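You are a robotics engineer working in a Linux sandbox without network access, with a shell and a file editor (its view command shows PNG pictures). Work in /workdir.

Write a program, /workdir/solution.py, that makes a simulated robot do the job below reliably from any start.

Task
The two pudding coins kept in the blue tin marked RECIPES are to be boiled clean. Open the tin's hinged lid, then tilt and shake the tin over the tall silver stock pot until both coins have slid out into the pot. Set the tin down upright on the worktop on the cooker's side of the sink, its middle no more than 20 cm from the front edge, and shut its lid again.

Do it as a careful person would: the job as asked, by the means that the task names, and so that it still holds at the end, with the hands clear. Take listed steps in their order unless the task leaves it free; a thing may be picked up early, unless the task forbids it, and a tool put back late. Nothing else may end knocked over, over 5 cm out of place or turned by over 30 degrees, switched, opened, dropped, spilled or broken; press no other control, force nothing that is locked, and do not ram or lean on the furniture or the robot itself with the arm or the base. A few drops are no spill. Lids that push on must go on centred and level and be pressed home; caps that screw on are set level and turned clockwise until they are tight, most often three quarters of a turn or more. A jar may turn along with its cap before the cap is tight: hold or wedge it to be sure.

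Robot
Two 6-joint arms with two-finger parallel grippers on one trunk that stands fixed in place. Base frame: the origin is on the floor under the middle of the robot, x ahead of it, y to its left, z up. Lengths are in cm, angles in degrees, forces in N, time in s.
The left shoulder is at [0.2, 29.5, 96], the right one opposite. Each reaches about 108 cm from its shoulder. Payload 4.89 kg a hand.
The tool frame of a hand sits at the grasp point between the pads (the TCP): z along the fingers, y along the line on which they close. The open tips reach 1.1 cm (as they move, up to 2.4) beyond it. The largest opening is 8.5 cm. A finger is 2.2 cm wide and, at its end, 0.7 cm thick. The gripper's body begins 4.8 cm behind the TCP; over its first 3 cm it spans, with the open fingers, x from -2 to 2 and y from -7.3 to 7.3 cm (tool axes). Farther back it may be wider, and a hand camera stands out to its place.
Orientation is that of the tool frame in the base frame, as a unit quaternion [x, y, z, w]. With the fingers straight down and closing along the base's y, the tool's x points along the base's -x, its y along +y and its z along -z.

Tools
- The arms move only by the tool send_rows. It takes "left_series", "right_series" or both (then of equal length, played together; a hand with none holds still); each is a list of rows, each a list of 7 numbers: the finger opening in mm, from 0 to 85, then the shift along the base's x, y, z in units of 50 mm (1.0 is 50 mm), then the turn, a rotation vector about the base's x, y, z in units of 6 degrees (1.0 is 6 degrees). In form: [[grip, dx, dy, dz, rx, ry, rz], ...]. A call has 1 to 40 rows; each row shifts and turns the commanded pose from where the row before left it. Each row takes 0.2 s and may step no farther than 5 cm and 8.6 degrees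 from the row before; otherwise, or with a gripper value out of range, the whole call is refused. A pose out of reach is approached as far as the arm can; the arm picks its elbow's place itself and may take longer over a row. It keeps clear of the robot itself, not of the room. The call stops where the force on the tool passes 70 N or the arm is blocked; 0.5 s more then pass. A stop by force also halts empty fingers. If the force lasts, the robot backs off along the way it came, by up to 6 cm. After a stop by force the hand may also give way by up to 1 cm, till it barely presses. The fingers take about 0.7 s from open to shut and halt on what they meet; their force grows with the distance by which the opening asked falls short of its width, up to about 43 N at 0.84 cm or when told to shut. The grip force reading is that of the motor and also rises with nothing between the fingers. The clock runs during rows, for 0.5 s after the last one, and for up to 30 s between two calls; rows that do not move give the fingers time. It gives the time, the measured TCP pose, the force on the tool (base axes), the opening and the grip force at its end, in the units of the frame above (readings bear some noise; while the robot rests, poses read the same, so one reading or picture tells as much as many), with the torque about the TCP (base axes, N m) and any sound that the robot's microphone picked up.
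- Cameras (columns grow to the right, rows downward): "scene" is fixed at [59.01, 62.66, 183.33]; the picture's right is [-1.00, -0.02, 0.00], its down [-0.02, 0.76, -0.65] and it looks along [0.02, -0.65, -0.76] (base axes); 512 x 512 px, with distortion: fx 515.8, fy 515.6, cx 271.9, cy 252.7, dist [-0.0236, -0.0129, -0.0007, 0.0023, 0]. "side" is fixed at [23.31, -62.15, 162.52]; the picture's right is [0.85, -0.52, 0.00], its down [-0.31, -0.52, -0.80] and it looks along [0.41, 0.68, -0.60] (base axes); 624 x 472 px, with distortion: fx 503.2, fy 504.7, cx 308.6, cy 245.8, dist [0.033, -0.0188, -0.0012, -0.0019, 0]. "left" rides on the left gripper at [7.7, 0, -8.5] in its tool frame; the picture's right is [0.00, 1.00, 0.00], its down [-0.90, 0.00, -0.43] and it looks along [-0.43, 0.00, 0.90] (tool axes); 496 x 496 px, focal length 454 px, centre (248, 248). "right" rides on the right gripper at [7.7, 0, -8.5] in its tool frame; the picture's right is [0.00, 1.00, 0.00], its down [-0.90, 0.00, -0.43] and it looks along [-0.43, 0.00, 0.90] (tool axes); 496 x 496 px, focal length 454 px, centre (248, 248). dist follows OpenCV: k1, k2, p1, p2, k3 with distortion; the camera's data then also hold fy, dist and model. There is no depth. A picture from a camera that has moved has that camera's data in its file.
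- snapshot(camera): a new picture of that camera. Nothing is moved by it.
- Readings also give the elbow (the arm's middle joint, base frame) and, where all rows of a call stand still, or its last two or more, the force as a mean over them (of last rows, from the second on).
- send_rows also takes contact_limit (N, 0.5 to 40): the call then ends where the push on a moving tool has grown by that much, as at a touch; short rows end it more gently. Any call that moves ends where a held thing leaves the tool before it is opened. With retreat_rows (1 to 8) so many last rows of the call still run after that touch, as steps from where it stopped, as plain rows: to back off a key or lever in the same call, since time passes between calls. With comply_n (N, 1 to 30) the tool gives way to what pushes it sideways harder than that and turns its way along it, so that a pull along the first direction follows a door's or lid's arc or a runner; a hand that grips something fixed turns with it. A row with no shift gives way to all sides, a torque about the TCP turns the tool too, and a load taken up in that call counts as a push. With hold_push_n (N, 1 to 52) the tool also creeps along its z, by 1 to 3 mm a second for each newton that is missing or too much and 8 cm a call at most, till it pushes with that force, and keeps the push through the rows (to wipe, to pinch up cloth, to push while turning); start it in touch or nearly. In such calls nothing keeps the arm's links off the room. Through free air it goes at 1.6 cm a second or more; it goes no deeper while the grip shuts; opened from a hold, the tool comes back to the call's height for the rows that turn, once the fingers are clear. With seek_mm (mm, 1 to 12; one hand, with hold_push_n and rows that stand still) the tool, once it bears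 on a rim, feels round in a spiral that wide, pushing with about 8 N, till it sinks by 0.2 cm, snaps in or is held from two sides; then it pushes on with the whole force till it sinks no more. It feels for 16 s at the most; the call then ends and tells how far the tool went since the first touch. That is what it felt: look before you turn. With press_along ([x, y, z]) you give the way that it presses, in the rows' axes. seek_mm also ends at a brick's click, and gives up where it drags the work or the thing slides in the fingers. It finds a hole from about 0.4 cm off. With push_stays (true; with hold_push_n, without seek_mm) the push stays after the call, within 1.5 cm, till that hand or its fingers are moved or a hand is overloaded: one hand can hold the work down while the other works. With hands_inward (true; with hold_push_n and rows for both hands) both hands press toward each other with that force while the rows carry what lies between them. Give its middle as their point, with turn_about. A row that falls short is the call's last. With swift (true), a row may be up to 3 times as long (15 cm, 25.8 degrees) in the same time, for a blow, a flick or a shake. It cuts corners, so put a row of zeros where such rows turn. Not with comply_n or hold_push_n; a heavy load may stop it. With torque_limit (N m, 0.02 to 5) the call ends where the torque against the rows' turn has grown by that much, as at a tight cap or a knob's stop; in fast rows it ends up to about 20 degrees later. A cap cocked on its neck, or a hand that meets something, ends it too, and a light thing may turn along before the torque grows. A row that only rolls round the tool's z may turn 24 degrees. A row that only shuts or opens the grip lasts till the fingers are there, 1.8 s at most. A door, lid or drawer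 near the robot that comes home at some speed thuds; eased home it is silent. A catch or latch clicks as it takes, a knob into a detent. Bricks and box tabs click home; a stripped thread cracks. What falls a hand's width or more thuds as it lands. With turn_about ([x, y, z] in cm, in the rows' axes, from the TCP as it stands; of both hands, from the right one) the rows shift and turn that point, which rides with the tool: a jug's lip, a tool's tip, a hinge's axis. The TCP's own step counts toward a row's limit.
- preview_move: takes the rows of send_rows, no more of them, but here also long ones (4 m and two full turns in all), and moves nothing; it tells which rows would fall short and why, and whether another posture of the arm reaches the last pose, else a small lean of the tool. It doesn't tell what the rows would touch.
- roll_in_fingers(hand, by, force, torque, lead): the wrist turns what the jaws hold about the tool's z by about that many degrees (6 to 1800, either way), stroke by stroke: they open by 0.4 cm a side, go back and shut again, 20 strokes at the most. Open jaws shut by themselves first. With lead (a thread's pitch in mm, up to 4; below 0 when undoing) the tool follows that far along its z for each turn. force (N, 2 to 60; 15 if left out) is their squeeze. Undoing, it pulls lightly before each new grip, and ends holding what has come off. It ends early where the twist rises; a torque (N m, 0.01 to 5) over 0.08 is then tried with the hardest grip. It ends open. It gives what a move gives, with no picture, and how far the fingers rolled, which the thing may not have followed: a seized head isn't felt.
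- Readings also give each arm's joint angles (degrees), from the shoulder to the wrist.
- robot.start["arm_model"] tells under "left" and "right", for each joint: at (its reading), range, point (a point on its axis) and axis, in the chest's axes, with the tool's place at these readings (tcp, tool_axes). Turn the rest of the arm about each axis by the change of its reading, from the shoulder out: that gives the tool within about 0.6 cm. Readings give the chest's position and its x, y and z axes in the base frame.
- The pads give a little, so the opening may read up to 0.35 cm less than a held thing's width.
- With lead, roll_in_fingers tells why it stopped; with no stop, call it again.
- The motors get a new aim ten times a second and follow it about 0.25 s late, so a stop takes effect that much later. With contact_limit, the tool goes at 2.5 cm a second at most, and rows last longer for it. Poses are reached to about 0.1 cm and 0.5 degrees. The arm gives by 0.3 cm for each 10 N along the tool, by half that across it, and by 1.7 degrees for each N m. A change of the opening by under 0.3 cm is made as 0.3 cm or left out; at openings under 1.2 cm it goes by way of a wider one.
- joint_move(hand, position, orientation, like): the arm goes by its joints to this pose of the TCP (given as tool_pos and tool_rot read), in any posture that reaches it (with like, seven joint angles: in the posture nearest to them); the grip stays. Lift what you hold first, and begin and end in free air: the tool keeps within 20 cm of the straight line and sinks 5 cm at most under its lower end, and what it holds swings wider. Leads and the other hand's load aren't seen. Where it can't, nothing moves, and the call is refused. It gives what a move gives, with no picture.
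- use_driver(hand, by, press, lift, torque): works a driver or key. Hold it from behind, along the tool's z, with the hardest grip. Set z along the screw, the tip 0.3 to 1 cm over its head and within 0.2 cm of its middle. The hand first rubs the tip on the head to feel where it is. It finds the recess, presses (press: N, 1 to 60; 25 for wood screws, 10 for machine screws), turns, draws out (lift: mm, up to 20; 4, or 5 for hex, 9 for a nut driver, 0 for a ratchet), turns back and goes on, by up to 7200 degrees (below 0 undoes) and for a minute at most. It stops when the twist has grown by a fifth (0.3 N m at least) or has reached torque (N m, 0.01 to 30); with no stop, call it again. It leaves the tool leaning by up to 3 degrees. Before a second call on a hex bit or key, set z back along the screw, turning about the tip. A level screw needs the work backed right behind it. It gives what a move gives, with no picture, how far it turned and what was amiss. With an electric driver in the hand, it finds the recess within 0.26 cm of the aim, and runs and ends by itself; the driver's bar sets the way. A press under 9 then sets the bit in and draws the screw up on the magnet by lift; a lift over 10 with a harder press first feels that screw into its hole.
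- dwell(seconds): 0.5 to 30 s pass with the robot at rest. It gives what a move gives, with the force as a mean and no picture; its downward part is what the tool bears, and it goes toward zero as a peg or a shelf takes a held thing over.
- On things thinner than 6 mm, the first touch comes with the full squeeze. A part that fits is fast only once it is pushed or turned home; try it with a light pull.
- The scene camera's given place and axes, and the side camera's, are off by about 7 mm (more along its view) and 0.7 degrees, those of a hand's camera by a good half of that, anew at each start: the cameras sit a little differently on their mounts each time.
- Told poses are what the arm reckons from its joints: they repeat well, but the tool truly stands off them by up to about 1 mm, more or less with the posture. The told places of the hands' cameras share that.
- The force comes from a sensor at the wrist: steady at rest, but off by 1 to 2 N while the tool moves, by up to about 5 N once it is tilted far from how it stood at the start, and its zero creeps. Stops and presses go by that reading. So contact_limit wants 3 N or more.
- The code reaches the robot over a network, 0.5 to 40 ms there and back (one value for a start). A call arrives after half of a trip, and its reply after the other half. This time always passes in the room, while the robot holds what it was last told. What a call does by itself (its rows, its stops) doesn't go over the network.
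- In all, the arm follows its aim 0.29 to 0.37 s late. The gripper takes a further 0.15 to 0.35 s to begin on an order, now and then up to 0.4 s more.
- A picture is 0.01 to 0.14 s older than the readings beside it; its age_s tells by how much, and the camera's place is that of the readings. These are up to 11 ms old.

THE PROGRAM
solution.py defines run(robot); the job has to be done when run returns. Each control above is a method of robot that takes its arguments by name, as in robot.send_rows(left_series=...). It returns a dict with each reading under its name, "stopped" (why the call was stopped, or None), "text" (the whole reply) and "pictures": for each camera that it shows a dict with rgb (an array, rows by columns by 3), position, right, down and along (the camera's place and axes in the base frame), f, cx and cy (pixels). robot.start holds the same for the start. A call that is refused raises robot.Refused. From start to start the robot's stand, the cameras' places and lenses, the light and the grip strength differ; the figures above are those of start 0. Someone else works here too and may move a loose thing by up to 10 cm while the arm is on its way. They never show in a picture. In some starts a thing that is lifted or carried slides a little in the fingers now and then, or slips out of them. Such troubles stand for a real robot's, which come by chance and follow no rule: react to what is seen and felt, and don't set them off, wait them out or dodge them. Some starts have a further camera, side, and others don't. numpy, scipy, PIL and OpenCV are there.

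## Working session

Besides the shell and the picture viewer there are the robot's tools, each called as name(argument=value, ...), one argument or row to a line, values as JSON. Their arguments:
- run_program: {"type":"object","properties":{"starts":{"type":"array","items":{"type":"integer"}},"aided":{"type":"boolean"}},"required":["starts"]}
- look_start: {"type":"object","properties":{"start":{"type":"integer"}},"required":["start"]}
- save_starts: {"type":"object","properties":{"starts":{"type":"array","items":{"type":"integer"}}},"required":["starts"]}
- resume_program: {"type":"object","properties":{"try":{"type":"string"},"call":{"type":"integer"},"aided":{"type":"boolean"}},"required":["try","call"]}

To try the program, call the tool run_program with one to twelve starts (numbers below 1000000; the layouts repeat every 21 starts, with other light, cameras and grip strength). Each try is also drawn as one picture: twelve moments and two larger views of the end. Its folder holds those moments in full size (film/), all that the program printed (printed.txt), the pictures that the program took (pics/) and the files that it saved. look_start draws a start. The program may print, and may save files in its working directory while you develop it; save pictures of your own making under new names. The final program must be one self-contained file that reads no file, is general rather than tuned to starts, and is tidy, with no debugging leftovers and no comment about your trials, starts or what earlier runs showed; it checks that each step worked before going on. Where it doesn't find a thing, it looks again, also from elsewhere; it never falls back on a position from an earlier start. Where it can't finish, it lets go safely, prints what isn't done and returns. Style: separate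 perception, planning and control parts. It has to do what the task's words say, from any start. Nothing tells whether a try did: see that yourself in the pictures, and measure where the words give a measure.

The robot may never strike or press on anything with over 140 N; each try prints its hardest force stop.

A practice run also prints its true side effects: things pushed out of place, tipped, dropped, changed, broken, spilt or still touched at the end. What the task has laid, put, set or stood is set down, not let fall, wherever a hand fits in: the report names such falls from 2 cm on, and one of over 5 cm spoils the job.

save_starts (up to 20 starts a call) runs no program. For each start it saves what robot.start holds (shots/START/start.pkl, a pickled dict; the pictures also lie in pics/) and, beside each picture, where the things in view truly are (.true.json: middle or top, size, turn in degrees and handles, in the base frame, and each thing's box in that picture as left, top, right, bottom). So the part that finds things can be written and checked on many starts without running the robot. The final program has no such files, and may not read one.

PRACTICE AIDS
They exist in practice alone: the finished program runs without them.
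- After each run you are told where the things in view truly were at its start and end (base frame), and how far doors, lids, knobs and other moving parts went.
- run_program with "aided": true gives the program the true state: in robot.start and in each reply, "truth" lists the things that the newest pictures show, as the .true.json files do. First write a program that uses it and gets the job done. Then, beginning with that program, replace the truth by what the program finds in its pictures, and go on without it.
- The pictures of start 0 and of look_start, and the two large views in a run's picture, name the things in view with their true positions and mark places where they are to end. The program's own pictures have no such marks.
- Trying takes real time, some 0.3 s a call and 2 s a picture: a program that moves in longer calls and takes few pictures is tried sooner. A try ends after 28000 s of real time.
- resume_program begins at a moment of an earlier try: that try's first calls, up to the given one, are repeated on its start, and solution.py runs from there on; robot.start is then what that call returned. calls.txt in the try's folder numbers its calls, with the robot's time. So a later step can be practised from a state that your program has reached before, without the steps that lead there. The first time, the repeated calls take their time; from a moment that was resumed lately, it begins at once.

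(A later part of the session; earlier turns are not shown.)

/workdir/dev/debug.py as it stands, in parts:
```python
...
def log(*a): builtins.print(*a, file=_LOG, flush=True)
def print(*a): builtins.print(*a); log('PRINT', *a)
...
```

run_program(
  starts=[15,16,17,18,19,20,21,22,23,24,25,26],
  aided=true,
)

```text
start 15: the program ran to its end; ended at 159 s after 126 calls; force stops 0; side effects: none; picture: runs/012_start15/film.png
truly, at the start (base frame, cm): recipes tin lid middle [60.8, -15.0, 97.8], turned to -0.0 degrees (shut 0.0, open 105.0); recipes tin middle [61.0, -15.0, 93.7], turned -90.0 degrees; stock pot middle [86.0, 17.8, 104.7], turned -46.0 degrees; sink bench top [61.0, -7.0, 90.0], turned -90.0 degrees
truly, at the end (base frame, cm): recipes tin lid middle [60.8, -14.9, 97.8], turned to -0.0 degrees (shut 0.0, open 105.0); recipes tin middle [61.0, -14.9, 93.7], turned -90.0 degrees; stock pot middle [86.0, 17.8, 104.7], turned -46.0 degrees; sink bench top [61.0, -7.0, 90.0], turned -90.0 degrees; steel pan middle [84.5, -11.3, 95.6], turned -90.0 degrees; dinner plate middle [84.3, -11.6, 91.2], turned -90.0 degrees; spoon middle [77.8, -30.0, 90.4], turned -28.0 degrees
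truly, parts that move: recipes tin lid turns from 0 (shut) to 105 (open) degrees: -0 at the start, -0 to 105 on the way, -0 at the end; back right ring dial turns from 0 (shut) to 210 (open) degrees: 0 at the start, 0 to 0 on the way, 0 at the end
Done.

start 16: the program ran to its end; ended at 157 s after 134 calls; force stops 0; side effects: none; picture: runs/012_start16/film.png
truly, at the start (base frame, cm): recipes tin lid middle [50.8, -15.0, 97.8], turned to -0.0 degrees (shut 0.0, open 105.0); recipes tin middle [51.0, -15.0, 93.7], turned -90.0 degrees; stock pot middle [76.0, 17.8, 104.7], turned -46.0 degrees; sink bench top [51.0, -7.0, 90.0], turned -90.0 degrees
truly, at the end (base frame, cm): recipes tin lid middle [50.7, -14.9, 97.8], turned to -0.0 degrees (shut 0.0, open 105.0); recipes tin middle [50.9, -14.9, 93.7], turned -90.0 degrees; stock pot middle [76.0, 17.8, 104.7], turned -46.0 degrees; sink bench top [51.0, -7.0, 90.0], turned -90.0 degrees; steel pan middle [74.5, -11.3, 95.6], turned -90.0 degrees; dinner plate middle [74.3, -11.6, 91.2], turned -90.0 degrees; spoon middle [67.8, -30.0, 90.4], turned -28.0 degrees
truly, parts that move: recipes tin lid turns from 0 (shut) to 105 (open) degrees: -0 at the start, -0 to 105 on the way, -0 at the end; back right ring dial turns from 0 (shut) to 210 (open) degrees: 0 at the start, 0 to 0 on the way, 0 at the end
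Done.

start 17: the program ran to its end; ended at 154 s after 126 calls; force stops 0; side effects: none; picture: runs/012_start17/film.png
truly, at the start (base frame, cm): recipes tin lid middle [55.8, -15.0, 97.8], turned to -0.0 degrees (shut 0.0, open 105.0); recipes tin middle [56.0, -15.0, 93.7], turned -90.0 degrees; stock pot middle [81.0, 17.8, 104.7], turned -46.0 degrees; sink bench top [56.0, -7.0, 90.0], turned -90.0 degrees
truly, at the end (base frame, cm): recipes tin lid middle [55.8, -15.0, 97.8], turned to -0.0 degrees (shut 0.0, open 105.0); recipes tin middle [56.0, -15.0, 93.7], turned -89.0 degrees; stock pot middle [81.0, 17.8, 104.7], turned -46.0 degrees; sink bench top [56.0, -7.0, 90.0], turned -90.0 degrees; steel pan middle [79.5, -11.3, 95.6], turned -90.0 degrees; dinner plate middle [79.3, -11.6, 91.2], turned -90.0 degrees; spoon middle [72.8, -30.0, 90.4], turned -28.0 degrees
truly, parts that move: recipes tin lid turns from 0 (shut) to 105 (open) degrees: -0 at the start, -0 to 105 on the way, -0 at the end; back right ring dial turns from 0 (shut) to 210 (open) degrees: 0 at the start, 0 to 0 on the way, 0 at the end
Done.

start 18: the program ran to its end; ended at 158 s after 134 calls; force stops 0; side effects: none; picture: runs/012_start18/film.png
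truly, at the start (base frame, cm): recipes tin lid middle [50.8, -15.0, 97.8], turned to -0.0 degrees (shut 0.0, open 105.0); recipes tin middle [51.0, -15.0, 93.7], turned -90.0 degrees; stock pot middle [76.0, 17.8, 104.7], turned -46.0 degrees; sink bench top [51.0, -7.0, 90.0], turned -90.0 degrees
truly, at the end (base frame, cm): recipes tin lid middle [50.7, -15.0, 97.8], turned to -0.0 degrees (shut 0.0, open 105.0); recipes tin middle [50.9, -15.0, 93.7], turned -90.0 degrees; stock pot middle [76.0, 17.8, 104.7], turned -46.0 degrees; steel pan middle [74.5, -11.3, 95.6], turned -90.0 degrees; dinner plate middle [74.3, -11.6, 91.2], turned -90.0 degrees; spoon middle [67.8, -30.0, 90.4], turned -28.0 degrees
truly, parts that move: recipes tin lid turns from 0 (shut) to 105 (open) degrees: -0 at the start, -0 to 105 on the way, -0 at the end; back right ring dial turns from 0 (shut) to 210 (open) degrees: 0 at the start, 0 to 0 on the way, 0 at the end
Done.

start 19: the program ran to its end; ended at 157 s after 134 calls; force stops 0; side effects: none; picture: runs/012_start19/film.png
truly, at the start (base frame, cm): recipes tin lid middle [55.8, -15.0, 97.8], turned to -0.0 degrees (shut 0.0, open 105.0); recipes tin middle [56.0, -15.0, 93.7], turned -90.0 degrees; stock pot middle [81.0, 17.8, 104.7], turned -46.0 degrees; sink bench top [56.0, -7.0, 90.0], turned -90.0 degrees
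truly, at the end (base frame, cm): recipes tin lid middle [59.6, -9.8, 97.8], turned to -0.0 degrees (shut 0.0, open 105.0); recipes tin middle [59.8, -9.8, 93.7], turned -89.0 degrees; stock pot middle [81.0, 17.8, 104.7], turned -46.0 degrees; steel pan middle [79.5, -11.3, 95.6], turned -90.0 degrees; dinner plate middle [79.3, -11.6, 91.2], turned -90.0 degrees; spoon middle [72.8, -30.0, 90.4], turned -28.0 degrees
truly, parts that move: recipes tin lid turns from 0 (shut) to 105 (open) degrees: -0 at the start, -0 to 105 on the way, -0 at the end; back right ring dial turns from 0 (shut) to 210 (open) degrees: 0 at the start, 0 to 0 on the way, 0 at the end
Done.

start 20: the program ran to its end; ended at 152 s after 125 calls; force stops 0; side effects: none; picture: runs/012_start20/film.png
truly, at the start (base frame, cm): recipes tin lid middle [55.8, -15.0, 97.8], turned to -0.0 degrees (shut 0.0, open 105.0); recipes tin middle [56.0, -15.0, 93.7], turned -90.0 degrees; stock pot middle [81.0, 17.8, 104.7], turned -46.0 degrees; sink bench top [56.0, -7.0, 90.0], turned -90.0 degrees
truly, at the end (base frame, cm): recipes tin lid middle [55.6, -14.9, 97.8], turned to -0.0 degrees (shut 0.0, open 105.0); recipes tin middle [55.8, -14.9, 93.7], turned -91.0 degrees; stock pot middle [81.0, 17.8, 104.7], turned -46.0 degrees; coin middle [72.6, 11.4, 93.6], turned 154.0 degrees; sink bench top [56.0, -7.0, 90.0], turned -90.0 degrees; steel pan middle [79.5, -11.3, 95.6], turned -90.0 degrees; dinner plate middle [79.3, -11.6, 91.2], turned -90.0 degrees; spoon middle [72.8, -30.0, 90.4], turned -28.0 degrees
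truly, parts that move: recipes tin lid turns from 0 (shut) to 105 (open) degrees: -0 at the start, -0 to 105 on the way, -0 at the end; back right ring dial turns from 0 (shut) to 210 (open) degrees: 0 at the start, 0 to 0 on the way, 0 at the end
Done.

start 21: the program ran to its end; ended at 161 s after 134 calls; force stops 0; side effects: none; picture: runs/012_start21/film.png
truly, at the start (base frame, cm): recipes tin lid middle [60.8, -15.0, 97.8], turned to -0.0 degrees (shut 0.0, open 105.0); recipes tin middle [61.0, -15.0, 93.7], turned -90.0 degrees; stock pot middle [86.0, 17.8, 104.7], turned -46.0 degrees; sink bench top [61.0, -7.0, 90.0], turned -90.0 degrees
truly, at the end (base frame, cm): recipes tin lid middle [63.8, -11.0, 97.8], turned to -0.0 degrees (shut 0.0, open 105.0); recipes tin middle [64.1, -11.0, 93.7], turned -89.0 degrees; stock pot middle [86.0, 17.8, 104.7], turned -46.0 degrees; steel pan middle [84.5, -11.3, 95.6], turned -90.0 degrees; dinner plate middle [84.3, -11.6, 91.2], turned -90.0 degrees; spoon middle [77.8, -30.0, 90.4], turned -28.0 degrees
truly, parts that move: recipes tin lid turns from 0 (shut) to 105 (open) degrees: -0 at the start, -0 to 105 on the way, -0 at the end; back right ring dial turns from 0 (shut) to 210 (open) degrees: 0 at the start, 0 to 0 on the way, 0 at the end
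Done.

start 22: the program ran to its end; ended at 155 s after 132 calls; force stops 0; side effects: none; picture: runs/012_start22/film.png
truly, at the start (base frame, cm): recipes tin lid middle [50.8, -15.0, 97.8], turned to -0.0 degrees (shut 0.0, open 105.0); recipes tin middle [51.0, -15.0, 93.7], turned -90.0 degrees; stock pot middle [76.0, 17.8, 104.7], turned -46.0 degrees; sink bench top [51.0, -7.0, 90.0], turned -90.0 degrees
truly, at the end (base frame, cm): recipes tin lid middle [50.5, -15.0, 97.8], turned to -0.0 degrees (shut 0.0, open 105.0); recipes tin middle [50.8, -15.0, 93.7], turned -90.0 degrees; stock pot middle [76.0, 17.8, 104.7], turned -46.0 degrees; coin middle [67.2, 22.8, 93.6], turned 58.0 degrees; steel pan middle [74.5, -11.3, 95.6], turned -90.0 degrees; dinner plate middle [74.3, -11.6, 91.2], turned -90.0 degrees; spoon middle [67.8, -30.0, 90.4], turned -28.0 degrees
truly, parts that move: recipes tin lid turns from 0 (shut) to 105 (open) degrees: -0 at the start, -0 to 105 on the way, -0 at the end; back right ring dial turns from 0 (shut) to 210 (open) degrees: 0 at the start, 0 to 0 on the way, 0 at the end
Done.

start 23: the program ran to its end; ended at 155 s after 125 calls; force stops 0; side effects: none; picture: runs/012_start23/film.png
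truly, at the start (base frame, cm): recipes tin lid middle [55.8, -15.0, 97.8], turned to -0.0 degrees (shut 0.0, open 105.0); recipes tin middle [56.0, -15.0, 93.7], turned -90.0 degrees; stock pot middle [81.0, 17.8, 104.7], turned -46.0 degrees; sink bench top [56.0, -7.0, 90.0], turned -90.0 degrees
truly, at the end (base frame, cm): recipes tin lid middle [56.1, -14.8, 97.8], turned to -0.0 degrees (shut 0.0, open 105.0); recipes tin middle [56.3, -14.8, 93.7], turned -90.0 degrees; stock pot middle [81.0, 17.8, 104.7], turned -46.0 degrees; sink bench top [56.0, -7.0, 90.0], turned -90.0 degrees; steel pan middle [79.5, -11.3, 95.6], turned -90.0 degrees; dinner plate middle [79.3, -11.6, 91.2], turned -90.0 degrees; spoon middle [72.8, -30.0, 90.4], turned -28.0 degrees
truly, parts that move: recipes tin lid turns from 0 (shut) to 105 (open) degrees: -0 at the start, -0 to 105 on the way, -0 at the end; back right ring dial turns from 0 (shut) to 210 (open) degrees: 0 at the start, 0 to 0 on the way, 0 at the end
Done.

start 24: the program ran to its end; ended at 154 s after 125 calls; force stops 0; side effects: none; picture: runs/012_start24/film.png
truly, at the start (base frame, cm): recipes tin lid middle [60.8, -15.0, 97.8], turned to -0.0 degrees (shut 0.0, open 105.0); recipes tin middle [61.0, -15.0, 93.7], turned -90.0 degrees; stock pot middle [86.0, 17.8, 104.7], turned -46.0 degrees; sink bench top [61.0, -7.0, 90.0], turned -90.0 degrees
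truly, at the end (base frame, cm): recipes tin lid middle [60.8, -15.1, 97.8], turned to -0.0 degrees (shut 0.0, open 105.0); recipes tin middle [61.0, -15.1, 93.7], turned -90.0 degrees; stock pot middle [86.0, 17.8, 104.7], turned -46.0 degrees; sink bench top [61.0, -7.0, 90.0], turned -90.0 degrees; steel pan middle [84.5, -11.3, 95.6], turned -90.0 degrees; dinner plate middle [84.3, -11.6, 91.2], turned -90.0 degrees; spoon middle [77.8, -30.0, 90.4], turned -28.0 degrees
truly, parts that move: recipes tin lid turns from 0 (shut) to 105 (open) degrees: -0 at the start, -0 to 105 on the way, -0 at the end; back right ring dial turns from 0 (shut) to 210 (open) degrees: 0 at the start, 0 to 0 on the way, 0 at the end
Done.

start 25: the program ran to its end; ended at 154 s after 134 calls; force stops 0; side effects: none; picture: runs/012_start25/film.png
truly, at the start (base frame, cm): recipes tin lid middle [50.8, -15.0, 97.8], turned to -0.0 degrees (shut 0.0, open 105.0); recipes tin middle [51.0, -15.0, 93.7], turned -90.0 degrees; stock pot middle [76.0, 17.8, 104.7], turned -46.0 degrees; sink bench top [51.0, -7.0, 90.0], turned -90.0 degrees
truly, at the end (base frame, cm): recipes tin lid middle [50.7, -15.1, 97.8], turned to -0.0 degrees (shut 0.0, open 105.0); recipes tin middle [50.9, -15.1, 93.7], turned -90.0 degrees; stock pot middle [76.0, 17.8, 104.7], turned -46.0 degrees; coin middle [73.2, 18.8, 93.6], turned -94.0 degrees; coin middle [65.3, 17.6, 93.6], turned 167.0 degrees; sink bench top [51.0, -7.0, 90.0], turned -90.0 degrees; steel pan middle [74.5, -11.3, 95.6], turned -90.0 degrees; dinner plate middle [74.3, -11.6, 91.2], turned -90.0 degrees; spoon middle [67.8, -30.0, 90.4], turned -28.0 degrees
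truly, parts that move: recipes tin lid turns from 0 (shut) to 105 (open) degrees: -0 at the start, -0 to 105 on the way, -0 at the end; back right ring dial turns from 0 (shut) to 210 (open) degrees: 0 at the start, 0 to 0 on the way, 0 at the end
Done.

start 26: the program ran to its end; ended at 164 s after 133 calls; force stops 0; side effects: none; picture: runs/012_start26/film.png
truly, at the start (base frame, cm): recipes tin lid middle [55.8, -15.0, 97.8], turned to -0.0 degrees (shut 0.0, open 105.0); recipes tin middle [56.0, -15.0, 93.7], turned -90.0 degrees; stock pot middle [81.0, 17.8, 104.7], turned -46.0 degrees; sink bench top [56.0, -7.0, 90.0], turned -90.0 degrees
truly, at the end (base frame, cm): recipes tin lid middle [59.5, -6.2, 97.8], turned to -0.0 degrees (shut 0.0, open 105.0); recipes tin middle [59.7, -6.2, 93.7], turned -86.0 degrees; stock pot middle [81.0, 17.8, 104.7], turned -46.0 degrees; steel pan middle [79.5, -11.3, 95.6], turned -90.0 degrees; dinner plate middle [79.3, -11.6, 91.2], turned -90.0 degrees; dinner plate middle [79.5, 15.2, 91.9], turned -90.0 degrees; spoon middle [72.8, -30.0, 90.4], turned -28.0 degrees; dinner plate middle [79.5, 15.2, 91.2], turned -90.0 degrees
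truly, parts that move: recipes tin lid turns from 0 (shut) to 105 (open) degrees: -0 at the start, -0 to 105 on the way, -0 at the end; back right ring dial turns from 0 (shut) to 210 (open) degrees: 0 at the start, 0 to 0 on the way, 0 at the end
Done.
```

```bash
cd /workdir; cat > dev/stat.py <<'EOF'
import sys,glob,re
for d in sorted(glob.glob('runs/%s_start*'%sys.argv[1]),key=lambda s:int(s.split('start')[1])):
    L=open(d+'/log.txt').read().split('\n'); print('==',d)
    ctx=''; sup=[]
    out=[]
    for i,l in enumerate(L):
        if l.startswith('>'): ctx=l[2:]; sup=[]
        if 'support' in l: sup.append(l.split('support')[1].strip())
        if l.startswith('   tin') and ctx in('calibrate','approach_tin'): out.append('  %s %s %s'%(ctx[:4],sup[-1],l[l.index('err'):l.rindex('yaw')] if 'err' in l else l))
        if 'slide' in l: out.append('  grip %s %s %s'%(max(sup,key=lambda s:sum(map(float,s.strip('[]').split()))),'NOT' if 'NOT' in l else '',l[l.index('slide'):]))
        if 'heard' in l or 'PRINT' in l or 'rim' in l: out.append('  '+ctx+' '+(l[l.index('heard'):] if 'heard' in l else l.strip()))
    print('\n'.join(o for o in out if len(sys.argv)<3 or re.search(sys.argv[2],o)))
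EOF
python dev/stat.py 012 'cali|appr|heard|PRINT' | tr -s ' '
```

```text
== runs/012_start15
 cali [0.93 0.84 0.98 0.94 0.99 0.03] err [-0.12 0.03 0.39] 
 appr [0.89 0.94 0.99 0.03] err [-0.07 0.12 0.37] 
 appr [0.74 0.9 0.81 0.22] err [-0.12 -0.05 0.38] 
 tip_out heard: thud
 tip_out heard: thud
 appr [0.96 0.86 0.86 0.16] err [-0.26 0.07 0.39] 
 inspect_tin PRINT Done.
== runs/012_start16
 cali [0.92 0.88 1. 0.83 0.06 0.89] err [-0.15 0.05 0.23] 
 appr [0.91 0.86 0.34 0.9 ] err [-0.03 0.04 0.18] 
 appr [0.75 0.81 0.12 0.9 ] err [-0.01 0.08 0.23] 
 tip_out heard: thud
 tip_out heard: thud
 appr [0.97 0.87 0.47 0.9 ] err [-0.19 0. 0.25] 
 inspect_tin PRINT Done.
== runs/012_start17
 cali [0.95 0.9 1. 0.83 0.96 0.84] err [-0.14 -0.12 0.16] 
 appr [0.9 0.85 0.97 0.86] err [ 0.04 -0.05 0.13] 
 appr [0.83 0.83 0.98 0.79] err [-0. -0.15 0.15] 
 tip_out heard: thud
 tip_out heard: thud
 appr [0.97 0.82 0.98 0.8 ] err [-0.2 -0.13 0.17] 
 approach_tin heard: thud
 inspect_tin PRINT Done.
== runs/012_start18
 cali [0.89 0.85 1. 0.85 0.97 0.94] err [ 0.05 -0.04 0.36] 
 appr [0.93 0.83 0.94 0.96] err [ 0.16 -0.01 0.31] 
 appr [0.71 0.8 0.92 0.94] err [ 0.2 -0.03 0.34] 
 tip_out heard: thud, thud
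 appr [0.95 0.76 0.98 0.93] err [0.06 0.01 0.35] 
 inspect_tin PRINT Done.
== runs/012_start19
 cali [0.91 0.83 0.98 0.92 0.76 0.95] err [-0.14 0.05 0.37] 
 appr [0.76 0.88 0.75 0.95] err [-0.09 0.08 0.34] 
 appr [0.72 0.89 0.69 0.87] err [-0.12 0.01 0.37] 
 tip_out heard: thud
 tip_out heard: thud
 appr [0.97 0.89 0.71 0.81] err [-0.16 -0.01 0.37] 
 approach_tin heard: thud
 inspect_tin PRINT Done.
== runs/012_start20
 cali [0.94 0.91 1. 0.85 0.82 1. ] err [-0.33 -0.1 0.67] 
 appr [0.85 0.86 0.81 1. ] err [-0.38 0.03 0.63] 
 appr [0.73 0.75 0.75 0.85] err [-0.3 -0.16 0.67] 
 tip_out heard: thud, thud
 appr [0.97 0.73 0.72 0.96] err [-0.41 -0.04 0.67] 
 inspect_tin PRINT Done.
== runs/012_start21
 cali [0.95 0.9 0.99 0.89 0.92 1. ] err [-0.01 -0.15 0.18] 
 appr [0.85 0.84 0.92 0.99] err [ 0.15 -0.06 0.15] 
 appr [0.73 0.86 0.95 0.81] err [ 0.07 -0.18 0.18] 
 tip_out heard: thud, thud, thud
 appr [0.96 0.82 0.95 0.91] err [-0.09 -0.07 0.17] 
 approach_tin heard: thud
 inspect_tin PRINT Done.
== runs/012_start22
 cali [0.91 0.88 1. 0.88 0.91 0.76] err [-0.06 -0.04 0.05] 
 appr [0.87 0.84 0.89 0.77] err [ 0.12 -0.06 0. ] 
 appr [0.71 0.84 0.91 0.66] err [ 0.06 -0.05 0.04] 
 tip_out heard: thud, thud
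 appr [0.94 0.82 0.87 0.76] err [-0.04 0.11 0.04] 
 inspect_tin PRINT Done.
== runs/012_start23
 cali [0.91 0.91 0.99 0.88 0.84 0.93] err [-0.22 -0.04 0.29] 
 appr [0.94 0.88 0.88 0.93] err [-0.04 0.03 0.25] 
 appr [0.73 0.83 0.82 0.94] err [-0.16 -0.15 0.26] 
 tip_out heard: thud
 tip_out heard: thud
 appr [0.95 0.81 0.83 0.96] err [-0.28 0. 0.27] 
 inspect_tin PRINT Done.
== runs/012_start24
 cali [0.95 0.86 0.98 0.96 0.97 0.95] err [-0.02 0.13 0.1 ] 
 appr [0.86 0.93 0.98 0.97] err [0.13 0.12 0.07] 
 appr [0.72 0.91 0.83 0.99] err [0.04 0.12 0.09] 
 tip_out heard: thud, thud
 appr [0.96 0.88 0.9 1. ] err [-0.01 0.15 0.1 ] 
 inspect_tin PRINT Done.
== runs/012_start25
 cali [0.94 0.92 1. 0.88 0.94 0.92] err [0.12 0.05 0.06] 
 appr [0.9 0.89 0.96 0.94] err [0.27 0.02 0.03] 
 appr [0.74 0.84 0.96 0.79] err [0.31 0.08 0.03] 
 tip_out heard: thud, thud
 appr [0.96 0.88 0.94 0.87] err [ 0.08 -0.05 0.07] 
 inspect_tin PRINT Done.
== runs/012_start26
 cali [0.92 0.9 0.97 0.9 0.9 0.99] err [-0.23 -0.1 0.54] 
 appr [0.88 0.89 0.9 0.97] err [-0.22 -0.02 0.5 ] 
 appr [0.73 0.9 0.93 0.56] err [-0.13 -0.16 0.53] 
 tip_out heard: thud, thud, thud
 appr [0.96 0.86 0.92 0.62] err [-0.23 -0.09 0.53] 
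 approach_tin heard: thud
 inspect_tin PRINT Done.
```

```bash
cd /workdir; python dev/stat.py 012 'grip' | tr -s ' ' | cut -c1-110; grep -n -E "tin|^>|#" runs/012_start26/log.txt | head -32 | cut -c1-150
```

```text
== runs/012_start15
 grip [0.65 0.85 0.77 0.26] slide [0.03 0.09 0.05] [0.11 0.6 ] err [-0.13 -0.11 0.27]
 grip [0.7 0.84 0.68 0.95] slide [-0.06 0.11 0.22] [0.26 0.4 ] err [-0.02 -0.15 0.19]
 grip [0.8 0.82 0.67 0.79] slide [-0.1 0.22 0.28] [0.37 1.09] err [-0.05 0.24 -0.11]
 grip [0.68 0.84 0.65 0.95] slide [-0.07 0.13 0.23] [0.27 0.48] err [-0.1 -0.09 0.16]
 grip [0.65 0.81 0.77 0.31] slide [-0.02 0.1 0.19] [0.22 0.66] err [-0.13 -0.05 0.23]
 grip [0.7 0.82 0.73 0.23] slide [0.02 0.08 0.05] [0.09 0.65] err [-0.23 -0.04 0.33]
== runs/012_start16
 grip [0.8 0.8 0.09 0.89] slide [-0.1 -0.04 0.07] [0.12 0.43] err [0.04 0.08 0.09]
 grip [0.65 0.88 0.18 0.74] slide [ 0.12 0.01 -0.35] [0.37 0.44] err [-0.14 -0.01 0.48]
 grip [0.78 0.81 0.13 0.83] slide [-0.17 -0.18 0.01] [0.25 1.88] err [-0.15 -0.27 -0.03]
 grip [0.68 0.87 0.16 0.77] slide [ 0.2 0.02 -0.45] [0.49 0.5 ] err [-0.03 0.06 0.64]
 grip [0.75 0.81 0.19 0.84] slide [ 0.05 0.02 -0.36] [0.36 0.17] err [-0.18 -0.02 0.49]
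 grip [0.72 0.74 0.09 0.84] slide [-0.05 -0.05 -0.13] [0.15 0.79] err [-0.05 0.07 0.28]
== runs/012_start17
 grip [0.7 0.81 0.86 0.77] slide [ 0.25 0.19 -0.55] [0.63 0.76] err [-0.25 -0.18 0.61]
 grip [0.62 0.8 0.75 0.67] slide [0.14 0.15 0.27] [0.34 0.63] err [-0.08 -0.09 0.5 ]
 grip [0.63 0.61 0.9 0.7 ] slide [ 0.02 -0.04 0.58] [0.58 3.19] err [ 0.02 -0.23 0.02]
 grip [0.68 0.78 0.74 0.64] slide [-0.35 0.11 0.87] [0.94 1.28] err [-0.07 -0.14 0.61]
 grip [0.81 0.73 0.84 0.73] slide [-0.56 0.18 1.31] [1.43 0.57] err [-0.04 -0.14 0.08]
 grip [0.78 0.8 0.9 0.63] slide [-0.37 0.18 0.93] [1.01 1.26] err [-0.2 -0.14 0.4 ]
== runs/012_start18
 grip [0.7 0.84 0.78 0.92] slide [-0.06 0.07 0.18] [0.21 0.55] err [ 0.2 -0.09 0.06]
 grip [0.65 0.77 0.83 0.82] slide [ 0.34 0.19 -0.45] [0.59 0.85] err [-0.11 -0.13 0.73]
 grip [0.65 0.72 0.81 0.81] slide [ 0.15 -0.17 0.13] [0.26 1.58] err [-0.07 -0.12 0.09]
 grip [0.65 0.81 0.82 0.81] slide [ 0.33 0.17 -0.47] [0.6 0.77] err [-0.08 -0.15 0.76]
 grip [0.7 0.82 0.81 0.94] slide [-0.09 0.06 0.27] [0.29 0.6 ] err [ 0.22 -0.05 0.08]
 grip [0.78 0.74 0.82 0.87] slide [-0.31 0.01 0.54] [0.62 0.94] err [ 0.45 0. -0.27]
== runs/012_start19
 grip [0.45 0.86 0.79 0.8 ] slide [-0.06 0.06 0.18] [0.19 0.59] err [-0.08 -0.09 0.08]
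 grip [0.57 0.91 0.76 0.9 ] slide [0.18 0.05 0.09] [0.2 0.97] err [-0.18 -0.13 0.67]
 grip [0.4 0.8 0.71 0.81] slide [ 0.23 -0.05 0.5 ] [0.55 1.32] err [-0.2 0.2 0.34]
 grip [0.57 0.88 0.73 0.9 ] slide [ 0.02 0.04 -0.09] [0.1 0.94] err [-0.21 -0.12 0.65]
 grip [0.55 0.88 0.75 0.74] slide [-0.29 0.05 0.35] [0.46 0.98] err [-0.03 -0.09 0.14]
 grip [0.53 0.81 0.69 0.83] slide [-0.41 0.03 0.65] [0.77 1.36] err [-0.02 -0.11 0.03]
== runs/012_start20
 grip [0.8 0.81 0.74 0.79] slide [-0.13 0.16 0.15] [0.25 1.26] err [-0.22 -0.14 0.54]
 grip [0.7 0.76 0.84 0.72] slide [ 0.01 0.32 -0.17] [0.36 0.86] err [-0.35 -0.34 0.87]
 grip [0.65 0.79 0.85 0.67] slide [-0.27 0.06 0.24] [0.37 0.92] err [-0.42 0.16 0.12]
 grip [0.7 0.79 0.85 0.71] slide [ 0. 0.28 -0.16] [0.32 0.88] err [-0.27 -0.34 0.84]
 grip [0.78 0.77 0.66 0.77] slide [-0.19 0.2 0.28] [0.39 1.27] err [-0.15 -0.19 0.42]
 grip [0.6 0.7 0.71 0.78] slide [-0.27 0.16 0.41] [0.51 1.87] err [-0.04 -0.13 0.24]
== runs/012_start21
 grip [0.62 0.84 0.9 0.71] slide [0.07 0.17 0.04] [0.19 0.62] err [ 0. -0.23 0.22]
 grip [0.65 0.81 0.74 0.52] slide [0.19 0.23 0.13] [0.33 0.51] err [-0.05 -0.28 0.4 ]
 grip [0.66 0.82 0.82 0.21] slide [ 0.28 -0.03 1.19] [1.22 2.84] err [-0.35 -0.07 0.07]
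 grip [0.72 0.81 0.78 0.52] slide [-0.39 0.18 0.93] [1.03 1.05] err [-0.11 -0.24 0.3 ]
 grip [0.7 0.79 0.92 0.73] slide [-0.59 0.17 1.37] [1.5 1.25] err [ 0.08 -0.21 -0.08]
 grip [0.82 0.75 0.87 0.72] slide [-0.6 0.18 1.19] [1.35 1.01] err [ 0.06 -0.17 -0.01]
== runs/012_start22
 grip [0.75 0.82 0.79 0.62] slide [-0.08 0.07 0.06] [0.13 0.97] err [ 0.1 -0.09 0.04]
 grip [0.65 0.79 0.79 0.67] slide [ 0.15 0.14 -0.45] [0.5 1.26] err [-0.01 -0.16 0.55]
 grip [0.65 0.78 0.86 0.78] slide [-0.09 -0.15 0.1 ] [0.21 1.72] err [ 0.07 -0.33 -0.1 ]
 grip [0.57 0.77 0.78 0.67] slide [ 0.12 0.08 -0.46] [0.48 1.29] err [-0.04 -0.09 0.56]
 grip [0.7 0.81 0.84 0.55] slide [-0.2 0.05 0.28] [0.35 0.85] err [ 0.15 -0.02 -0.28]
 grip [0.7 0.82 0.83 0.71] slide [-0.27 0.04 0.36] [0.46 1.65] err [ 0.24 0.01 -0.33]
== runs/012_start23
 grip [0.78 0.84 0.79 0.82] slide [0.14 0.22 0.17] [0.31 1.3 ] err [-0.3 -0.16 0.34]
 grip [0.65 0.8 0.64 0.72] slide [0.21 0.28 0.04] [0.35 1.62] err [-0.33 -0.22 0.5 ]
 grip [0.68 0.7 0.74 0.84] slide [-0.01 -0.02 0.67] [0.67 1.47] err [ 0.15 0.01 -0.04]
 grip [0.6 0.79 0.72 0.74] slide [ 0.22 0.22 -0.02] [0.31 1.79] err [-0.29 -0.23 0.62]
 grip [0.7 0.82 0.8 0.83] slide [0.16 0.25 0.13] [0.32 1.44] err [-0.33 -0.22 0.36]
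 grip [0.72 0.81 0.77 0.87] slide [0.1 0.24 0.25] [0.36 1.98] err [-0.34 -0.22 0.22]
== runs/012_start24
 grip [0.75 0.88 0.8 0.89] slide [ 0.08 -0.1 0.51] [0.53 1.43] err [0.03 0.09 0.06]
 grip [0.65 0.86 0.6 0.76] slide [ 0.19 -0.07 0.23] [0.31 1.36] err [-0.09 0.08 0.37]
 grip [0.8 0.8 0.66 0.77] slide [ 0.28 -0.12 0.54] [0.61 2.14] err [0.04 0.05 0.14]
 grip [0.75 0.89 0.59 0.8 ] slide [ 0.17 -0.09 0.7 ] [0.73 1.58] err [-0.06 0.13 0.41]
 grip [0.83 0.86 0.75 0.9 ] slide [ 0.04 -0.12 1.18] [1.18 1.84] err [ 0.07 0.1 -0.14]
 grip [0.78 0.82 0.76 0.87] slide [ 0.06 -0.14 1.41] [1.42 1.61] err [-0.04 0.17 0.05]
== runs/012_start25
 grip [0.75 0.88 0.82 0.79] slide [ 0.14 0.01 -0.16] [0.21 0.49] err [ 0.08 -0.02 0.14]
 grip [0.65 0.83 0.79 0.76] slide [ 0.28 -0.01 -0.54] [0.61 0.49] err [ 0.11 -0.02 0.58]
 grip [0.7 0.7 0.89 0.71] slide [ 0.31 -0.09 -0.04] [0.32 1.85] err [ 0.13 -0.08 0.12]
 grip [0.68 0.84 0.78 0.74] slide [ 0.28 0. -0.52] [0.59 0.6 ] err [0.02 0.1 0.54]
 grip [0.72 0.87 0.78 0.79] slide [ 0.08 -0.02 -0.05] [0.1 0.62] err [0.22 0.05 0.04]
 grip [0.68 0.8 0.86 0.72] slide [ 0.01 -0.11 -0.03] [0.11 1.27] err [ 0.27 0.12 -0.01]
== runs/012_start26
 grip [0.72 0.88 0.9 0.41] slide [0.03 0.17 0.09] [0.19 0.74] err [-0.16 -0.14 0.4 ]
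 grip [0.72 0.83 0.8 0.22] slide [0.12 0.2 0.17] [0.29 1.28] err [-0.11 -0.22 0.63]
 grip [0.85 0.81 0.82 0.27] slide [-0.08 -0. 0.38] [0.39 0.67] err [-0.34 -0. 0.11]
 grip [0.75 0.84 0.85 0.18] slide [-0.13 0.23 -0.28] [0.38 1.77] err [-0.17 -0.25 0.58]
 grip [0.7 0.83 0.93 0.47] slide [-0.43 0.18 0.1 ] [0.48 1.46] err [ 0. -0.17 0.25]
 grip [0.68 0.81 0.85 0.51] slide [-0.17 0.19 -0.34] [0.43 2.28] err [-0.3 -0.22 0.58]
2:> calibrate
3:  #2 t 4.2 r 15 [42.56, -41.07, 139.35] F [-0.5, 1.0, 0.8] op 8.51 q [-28, -11, 0, 60, 50, 79, -90] 
4:  #5 t 7.6 l 13 [43.63, -12.92, 118.29] F [-0.4, 0.5, 0.8] op 8.51 q [46, 19, 0, 65, 91, 96, 36] 
5:  #8 t 12.2 l 19 [46.53, -14.98, 119.55] F [-1.0, -0.5, 1.1] op 8.51 q [54, 30, 0, 50, 81, 122, -52] 
6:  #11 t 16.0 l 15 [50.31, -15.13, 119.05] F [-1.0, -0.1, 1.3] op 8.51 q [50, 21, 0, 70, 114, 115, -136] 
11:   tin [ 55.77 -15.1   94.24] yaw -0.1 0.0 coins 2 err [-0.23 -0.1   0.54] yaw 0.0
12:> locate_edge
14:> locate_pot
15:  #18 t 22.0 l 17 [72.43, 17.91, 136.16] F [-1.7, -0.5, 0.1] op 8.51 q [15, 15, 0, 57, 109, 107, -144] 
17:> inspect_tin
18:  #21 t 26.2 l 17 [49.81, -15.16, 119.06] F [-1.0, 0.5, 1.0] op 8.51 q [50, 21, 0, 70, 114, 115, -135] 
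20:   tin [ 55.81 -15.06  94.24] yaw -0.1 0.0 coins 2 err [-0.19 -0.06  0.54] yaw 0.0
21:> open_lid
22:> approach_tin
23:  #27 t 30.8 l 11 [41.25, -14.95, 101.88] F [-1.1, 0.1, 1.5] op 0.0 q [62, 25, 0, 102, 161, 136, -133] 
25:   tin [ 55.78 -15.02  94.2 ] yaw -0.1 0.0 coins 2 err [-0.22 -0.02  0.5 ] yaw 0.0
26:  #32 t 39.9 l 39 [57.23, -15.04, 108.69] F [-0.7, -0.4, 0.3] op 0.0 q [49, 30, 0, 86, 159, 128, -147] 
27:> inspect_tin
28:  #34 t 42.5 l 9 [49.66, -15.07, 119.06] F [-1.3, 0.6, -0.1] op 8.51 q [50, 20, 0, 70, 114, 115, -135] 
30:   tin [ 55.84 -15.09  94.25] yaw 0.1 105.0 coins 2 err [-0.16 -0.09  0.55] yaw 0.0
31:> pick_up
32:> approach_tin
33:  #40 t 51.2 l 34 [51.62, -6.66, 105.68] F [-0.5, 0.1, 0.5] op 4.01 q [41, 17, 0, 92, 128, 106, 38] 
35:   tin [ 55.87 -15.16  94.23] yaw 0.2 105.0 coins 2 err [-0.13 -0.16  0.53] yaw 0.0
36:  #45 t 53.5 l 5 [53.46, -6.79, 101.95] F [-1.2, 0.3, 0.4] op 4.01 q [40, 20, 0, 94, 133, 106, 38] 
37:  #46 t 57.6 l 9 [56.84, -6.74, 94.81] F [-1.4, -0.4, 0.8] op 4.01 q [38, 27, 0, 95, 142, 105, 36] 
38:  #47 t 59.8 l 4 [56.83, -6.74, 94.81] F [-1.2, -0.2, 0.8] op 0.29 q [38, 27, 0, 95, 142, 105, 36] 
39:  #48 t 61.5 l 5 [56.81, -6.82, 98.75] F [-1.3, 0.5, -2.4] op 0.32 q [38, 24, 0, 92, 137, 105, 36] 
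40:> measure_grip
44:> pour
45:  #54 t 65.2 l 12 [57.28, -6.66, 124.99] F [-0.9, -0.2, -3.2] op 0.29 q [37, 22, 0, 54, 92, 102, 35] 
46:  #56 t 68.2 r 11 [43.8, -39.36, 145.39] F [-1.2, 1.6, 0.4] op 8.51 q [-47, -12, 0, 57, 30, 48, -111] 
```

```bash
cd /workdir; for s in 19 21 26; do echo == $s; sed -n '/> tip_out/,$p' runs/012_start$s/log.txt | grep -E "tin \[|seen|^>|heard|stopped|preview" | cut -c1-140 | tr -s ' '; done; sed -n '/> let_go/,/> count_pot/p' runs/012_start26/log.txt | cut -c1-200
```

```text
== 19
> tip_out
 #71 t 79.3 l 7 [82.34, 13.69, 140.09] F [2.0, 0.4, -5.2] op 0.32 q [5, 22, 0, 73, 180, 70, -126] heard: thud
 #72 t 82.5 l 13 [74.84, 17.24, 143.0] F [2.1, -0.4, -5.1] op 0.32 q [2, 23, 0, 84, 224, 69, -114] heard: thud
> set_down
> measure_grip
 seen [ 56.39 -15.02 124.15] slide [ 0.02 0.04 -0.09] [0.1 0.94] err [-0.21 -0.12 0.65]
> measure_grip
 seen [ 56.07 -14.89 98.54] slide [-0.29 0.05 0.35] [0.46 0.98] err [-0.03 -0.09 0.14]
> let_go
 #88 t 106.0 l 14 [56.6, -6.62, 94.87] F [1.0, 1.0, -3.2] op 0.27 q [38, 26, 0, 96, 143, 104, 35] stopped in row 11 (left hand): the force 
> measure_grip
 seen [ 55.98 -15.01 93.83] slide [-0.41 0.03 0.65] [0.77 1.36] err [-0.02 -0.11 0.03]
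> inspect_tin
 preview: left hand would fall short: row 8, 9, 10 (row 8: joint 6 at its end (1 is at the shoulder); short by 1.4 cm and 25.0 degrees; ano
 tin [ 55.9 -14.89 94.08] yaw 0.2 105.0 coins 0 err [-0.1 0.01 0.38] yaw 0.0
> count_pot
> inspect_tin
 tin [ 55.9 -14.89 94.07] yaw 0.3 105.0 coins 0 err [-0.1 0.01 0.37] yaw 0.0
> shut_lid
> approach_tin
 tin [ 55.84 -14.91 94.07] yaw 0.1 105.0 coins 0 err [-0.16 -0.01 0.37] yaw 0.0
 #118 t 141.6 l 25 [48.84, -14.88, 101.56] F [1.9, 1.1, -1.7] op 4.51 q [56, 32, 0, 99, 175, 136, -53] heard: thud
> inspect_tin
 tin [59.7 -9.75 94.07] yaw 1.6 0.0 coins 0 err [-0.1 0.05 0.37] yaw 1.0
== 21
> tip_out
 #72 t 84.3 l 13 [79.44, 16.8, 142.32] F [2.8, -0.2, -1.2] op 0.28 q [3, 29, 0, 75, 222, 70, -114] heard: thud, thud, thud
> set_down
> measure_grip
 seen [ 61.79 -15.14 122.7 ] slide [-0.39 0.18 0.93] [1.03 1.05] err [-0.11 -0.24 0.3 ]
> measure_grip
 seen [ 61.28 -15.11 98.52] slide [-0.59 0.17 1.37] [1.5 1.25] err [ 0.08 -0.21 -0.08]
> let_go
 #88 t 108.4 l 15 [61.44, -6.65, 95.55] F [0.4, -0.9, -2.5] op 0.28 q [35, 30, 0, 88, 138, 103, 33] stopped in row 12 (left hand): the forc
> measure_grip
 seen [ 61.06 -15.17 93.79] slide [-0.6 0.18 1.19] [1.35 1.01] err [ 0.06 -0.17 -0.01]
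> inspect_tin
 preview: left hand would fall short: row 8, 9, 10 (row 8: joint 6 at its end (1 is at the shoulder); short by 1.1 cm and 22.0 degrees; ano
 tin [ 61.07 -15.06 93.88] yaw 0.5 105.0 coins 0 err [ 0.07 -0.06 0.18] yaw 0.0
> count_pot
> inspect_tin
 tin [ 61.07 -15.09 93.88] yaw 0.5 105.0 coins 0 err [ 0.07 -0.09 0.18] yaw 0.0
> shut_lid
> approach_tin
 tin [ 60.91 -15.07 93.87] yaw 0.3 105.0 coins 0 err [-0.09 -0.07 0.17] yaw 0.0
 #118 t 144.5 l 25 [53.97, -15.01, 101.37] F [1.1, -0.8, 0.6] op 4.48 q [53, 35, 0, 94, 176, 134, -57] heard: thud
> inspect_tin
 tin [ 64.13 -11.08 93.88] yaw 1.3 0.0 coins 0 err [ 0.03 -0.08 0.18] yaw 1.0
== 26
> tip_out
 #71 t 85.8 l 13 [74.39, 17.09, 143.74] F [0.6, -1.0, -1.5] op 0.32 q [3, 22, 0, 84, 223, 70, -114] heard: thud, thud, thud
> set_down
> measure_grip
 seen [ 56.43 -15.15 124.78] slide [-0.13 0.23 -0.28] [0.38 1.77] err [-0.17 -0.25 0.58]
> measure_grip
 seen [ 56. -14.97 98.95] slide [-0.43 0.18 0.1 ] [0.48 1.46] err [ 0. -0.17 0.25]
> let_go
 #87 t 110.5 l 15 [56.45, -6.58, 94.59] F [-1.6, 0.0, -1.6] op 0.29 q [38, 26, 0, 97, 145, 106, 35] stopped in row 13 (left hand): the forc
> measure_grip
 seen [ 55.6 -15.12 94.38] slide [-0.17 0.19 -0.34] [0.43 2.28] err [-0.3 -0.22 0.58]
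> inspect_tin
 preview: left hand would fall short: row 8, 9, 10 (row 8: joint 6 at its end (1 is at the shoulder); short by 1.4 cm and 25.0 degrees; ano
 tin [ 55.73 -14.98 94.25] yaw 0.1 105.0 coins 0 err [-0.17 -0.08 0.55] yaw 0.0
> count_pot
> inspect_tin
 tin [ 55.75 -14.98 94.25] yaw 0.1 105.0 coins 0 err [-0.15 -0.08 0.55] yaw 0.0
> shut_lid
> approach_tin
 tin [ 55.67 -14.99 94.23] yaw 0.1 105.0 coins 0 err [-0.23 -0.09 0.53] yaw 0.0
 #117 t 147.5 l 25 [48.75, -14.97, 101.67] F [-1.9, -0.8, 1.2] op 4.48 q [56, 32, 0, 99, 175, 136, -53] heard: thud
> inspect_tin
 tin [59.57 -6.21 94.24] yaw 4.2 0.0 coins 0 err [-0.13 -0.01 0.54] yaw 4.0
> let_go
  #87 t 110.5 l 15 [56.45, -6.58, 94.59] F [-1.6, 0.0, -1.6] op 0.29 q [38, 26, 0, 97, 145, 106, 35] stopped in row 13 (left hand): the force on the tool changed by as much as was asked; the commanded
> measure_grip
     support [0.62 0.81 0.86 0.51]
     support [0.68 0.81 0.85 0.51]
   seen [ 55.6  -15.12  94.38] slide [-0.17  0.19 -0.34] [0.43 2.28] err [-0.3  -0.22  0.58]
  #92 t 113.2 l 4 [56.46, -6.59, 94.62] F [-1.3, 0.2, 0.7] op 4.01 q [38, 26, 0, 97, 145, 106, 35] 
  #93 t 115.1 l 6 [51.06, -6.47, 105.36] F [-1.1, 0.1, 0.0] op 4.01 q [42, 16, 0, 94, 131, 107, 38] 
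> inspect_tin
  preview: left hand would fall short: row 8, 9, 10 (row 8: joint 6 at its end (1 is at the shoulder); short by 1.4 cm and 25.0 degrees; another posture of the arm reaches the last pose)
  #96 t 122.7 l 34 [49.69, -15.15, 119.05] F [-1.5, -0.3, 1.3] op 8.47 q [50, 20, 0, 70, 114, 115, -135] 
     support [0.99 0.92 0.92 0.96]
   tin [ 55.73 -14.98  94.25] yaw 0.1 105.0 coins 0 err [-0.17 -0.08  0.55] yaw 0.0
> count_pot
```

View /workdir/runs/012_start26/film.png

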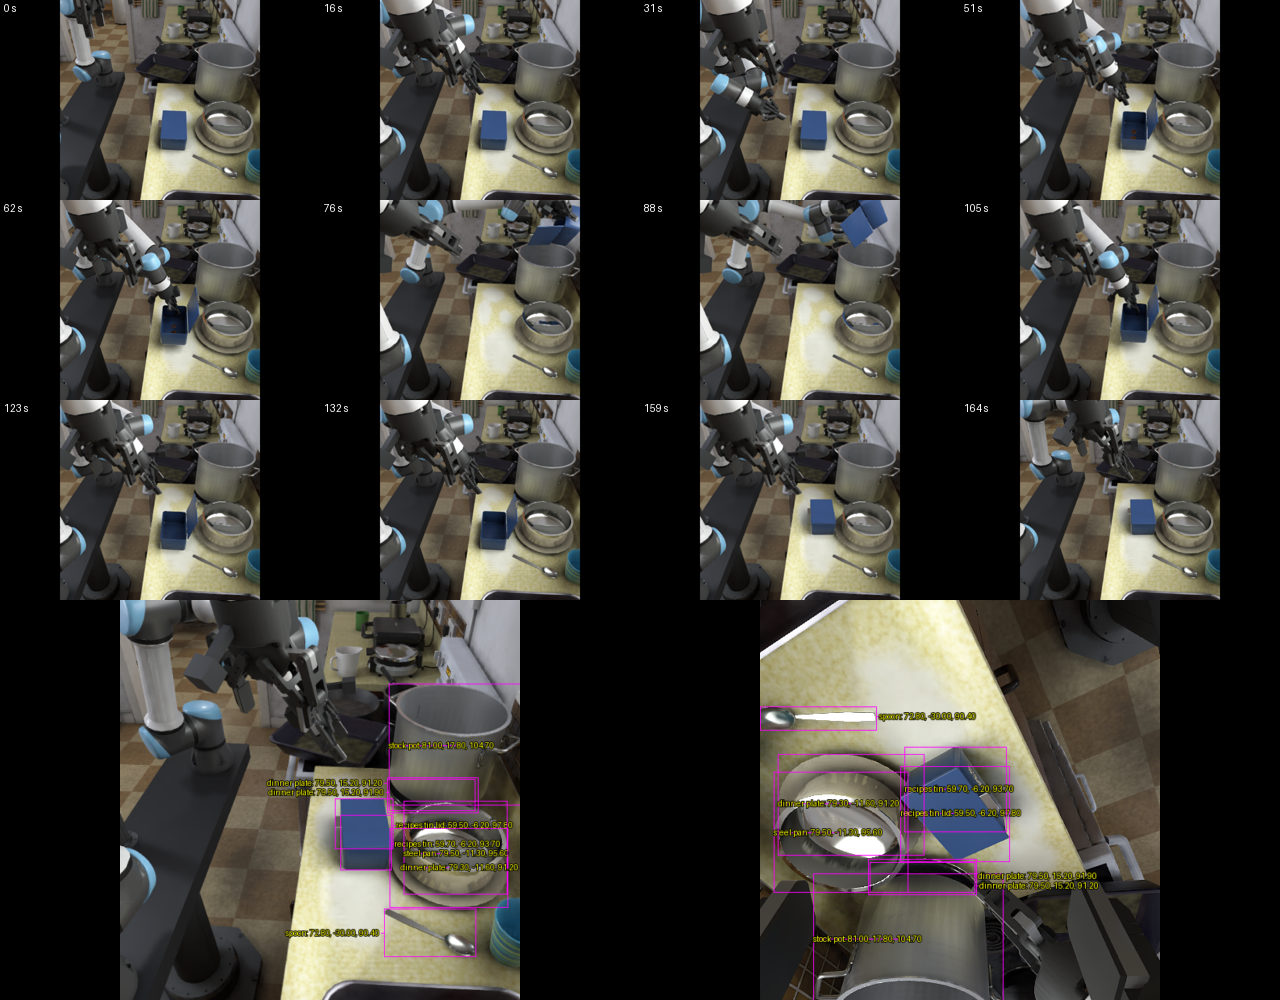

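```bash
cd /workdir; for s in 26 17 20; do sed -n '/> shut_lid/,$p' runs/012_start$s/log.txt | cut -c1-200; done; tail -22 runs/012_start26/calls.txt | cut -c1-200
```

```text
> shut_lid
> approach_tin
  #111 t 137.4 l 19 [61.83, -14.96, 116.83] F [-1.2, 0.0, 1.0] op 4.48 q [40, 35, 0, 45, 96, 103, -52] 
     support [0.96 0.86 0.92 0.62]
   tin [ 55.67 -14.99  94.23] yaw 0.1 105.0 coins 0 err [-0.23 -0.09  0.53] yaw 0.0
  #116 t 141.7 l 8 [64.08, -14.89, 110.25] F [-1.5, -0.3, 0.5] op 4.48 q [39, 37, 0, 52, 105, 102, -53] 
  #117 t 147.5 l 25 [48.75, -14.97, 101.67] F [-1.9, -0.8, 1.2] op 4.48 q [56, 32, 0, 99, 175, 136, -53]  heard: thud
  #118 t 152.2 l 20 [48.72, -15.04, 99.89] F [-1.7, -0.5, 1.1] op 4.48 q [57, 34, 0, 99, 179, 138, -54] 
  #119 t 153.5 l 3 [44.3, -15.04, 102.26] F [-1.4, -0.4, 1.1] op 4.48 q [60, 30, 0, 101, 174, 140, -50] 
> inspect_tin
  #121 t 158.8 l 23 [49.55, -15.06, 119.01] F [-1.6, 0.5, 0.5] op 8.47 q [50, 20, 0, 70, 114, 115, -135] 
     support [0.86 0.87 0.94 0.98]
  #127 t 161.6 r 7 [45.86, -32.14, 139.37] F [-0.2, 0.0, 0.4] op 8.51 q [-12, -7, 0, 58, 54, 80, -74] 
  #129 t 163.8 l 7 [53.5, -6.29, 119.11] F [-1.9, -0.4, 0.4] op 8.47 q [42, 13, 0, 81, 120, 111, -144] 
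     support [0.98 0.91 0.96 0.96]
   tin [59.57 -6.21 94.24] yaw 4.2 0.0 coins 0 err [-0.13 -0.01  0.54] yaw 4.0
PRINT Done.
> shut_lid
> approach_tin
  #112 t 132.4 l 19 [61.83, -15.09, 116.43] F [-0.4, -1.1, 0.6] op 4.52 q [40, 36, 0, 46, 97, 103, -52] 
     support [0.97 0.82 0.98 0.8 ]
   tin [ 55.8  -15.13  93.87] yaw 0.5 105.0 coins 0 err [-0.2  -0.13  0.17] yaw 1.0
  #117 t 136.6 l 8 [64.37, -14.99, 109.87] F [-0.8, -0.4, 1.1] op 4.52 q [38, 38, 0, 52, 105, 102, -52] 
  #118 t 142.2 l 25 [48.79, -15.29, 101.42] F [-3.9, -2.0, 2.4] op 4.52 q [57, 33, 0, 98, 174, 137, -53] 
  #119 t 147.1 l 21 [48.83, -15.28, 99.36] F [-4.1, -2.4, 2.5] op 4.52 q [57, 35, 0, 98, 179, 138, -53]  heard: thud
  #120 t 148.3 l 3 [44.47, -15.27, 101.68] F [-3.9, -2.1, 1.5] op 4.52 q [60, 31, 0, 101, 174, 140, -49] 
> inspect_tin
  #122 t 153.6 l 23 [49.7, -15.1, 118.75] F [-2.0, -0.8, 1.9] op 8.52 q [50, 20, 0, 71, 114, 115, -135] 
     support [1.   0.85 0.97 0.87]
   tin [ 55.88 -15.09  93.85] yaw 0.4 0.0 coins 0 err [-0.12 -0.09  0.15] yaw 1.0
PRINT Done.
> shut_lid
> approach_tin
  #111 t 131.2 l 19 [61.63, -14.89, 116.95] F [0.5, -0.9, 0.4] op 4.48 q [40, 35, 0, 46, 97, 103, -52] 
     support [0.97 0.73 0.72 0.96]
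   tin [ 55.39 -14.94  94.37] yaw -0.2 105.0 coins 0 err [-0.41 -0.04  0.67] yaw -1.0
  #116 t 135.2 l 8 [63.89, -14.93, 110.36] F [0.2, -0.4, 0.0] op 4.48 q [39, 37, 0, 52, 105, 102, -53] 
  #117 t 140.8 l 25 [48.39, -14.98, 101.86] F [1.7, -2.4, 0.3] op 4.48 q [57, 32, 0, 99, 176, 137, -54] 
  #118 t 145.6 l 21 [48.47, -14.86, 99.92] F [1.6, -2.2, 0.0] op 4.48 q [57, 34, 0, 100, 179, 138, -54] 
  #119 t 146.8 l 3 [44.04, -14.85, 102.3] F [2.2, -2.1, 0.0] op 4.48 q [61, 30, 0, 102, 174, 140, -50] 
> inspect_tin
  #121 t 152.0 l 23 [49.31, -15.03, 119.17] F [0.3, -0.9, 0.0] op 8.48 q [50, 20, 0, 71, 114, 115, -135] 
     support [1.   0.83 0.82 0.99]
   tin [ 55.5  -14.97  94.37] yaw -0.4 0.0 coins 0 err [-0.3  -0.07  0.67] yaw -1.0
PRINT Done.
112 137.4 s snapshot
113 137.5 s snapshot
114 137.5 s snapshot
115 137.6 s snapshot
116 141.7 s send_rows
117 147.5 s send_rows
118 152.2 s send_rows
119 153.5 s send_rows
120 153.5 s preview_move
121 158.8 s send_rows
122 158.9 s snapshot
123 158.9 s snapshot
124 159.0 s snapshot
125 159.0 s snapshot
126 159.5 s preview_move
127 161.6 s send_rows
128 161.7 s preview_move
129 163.8 s send_rows
130 163.8 s snapshot
131 163.9 s snapshot
132 163.9 s snapshot
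133 164.0 s snapshot
```

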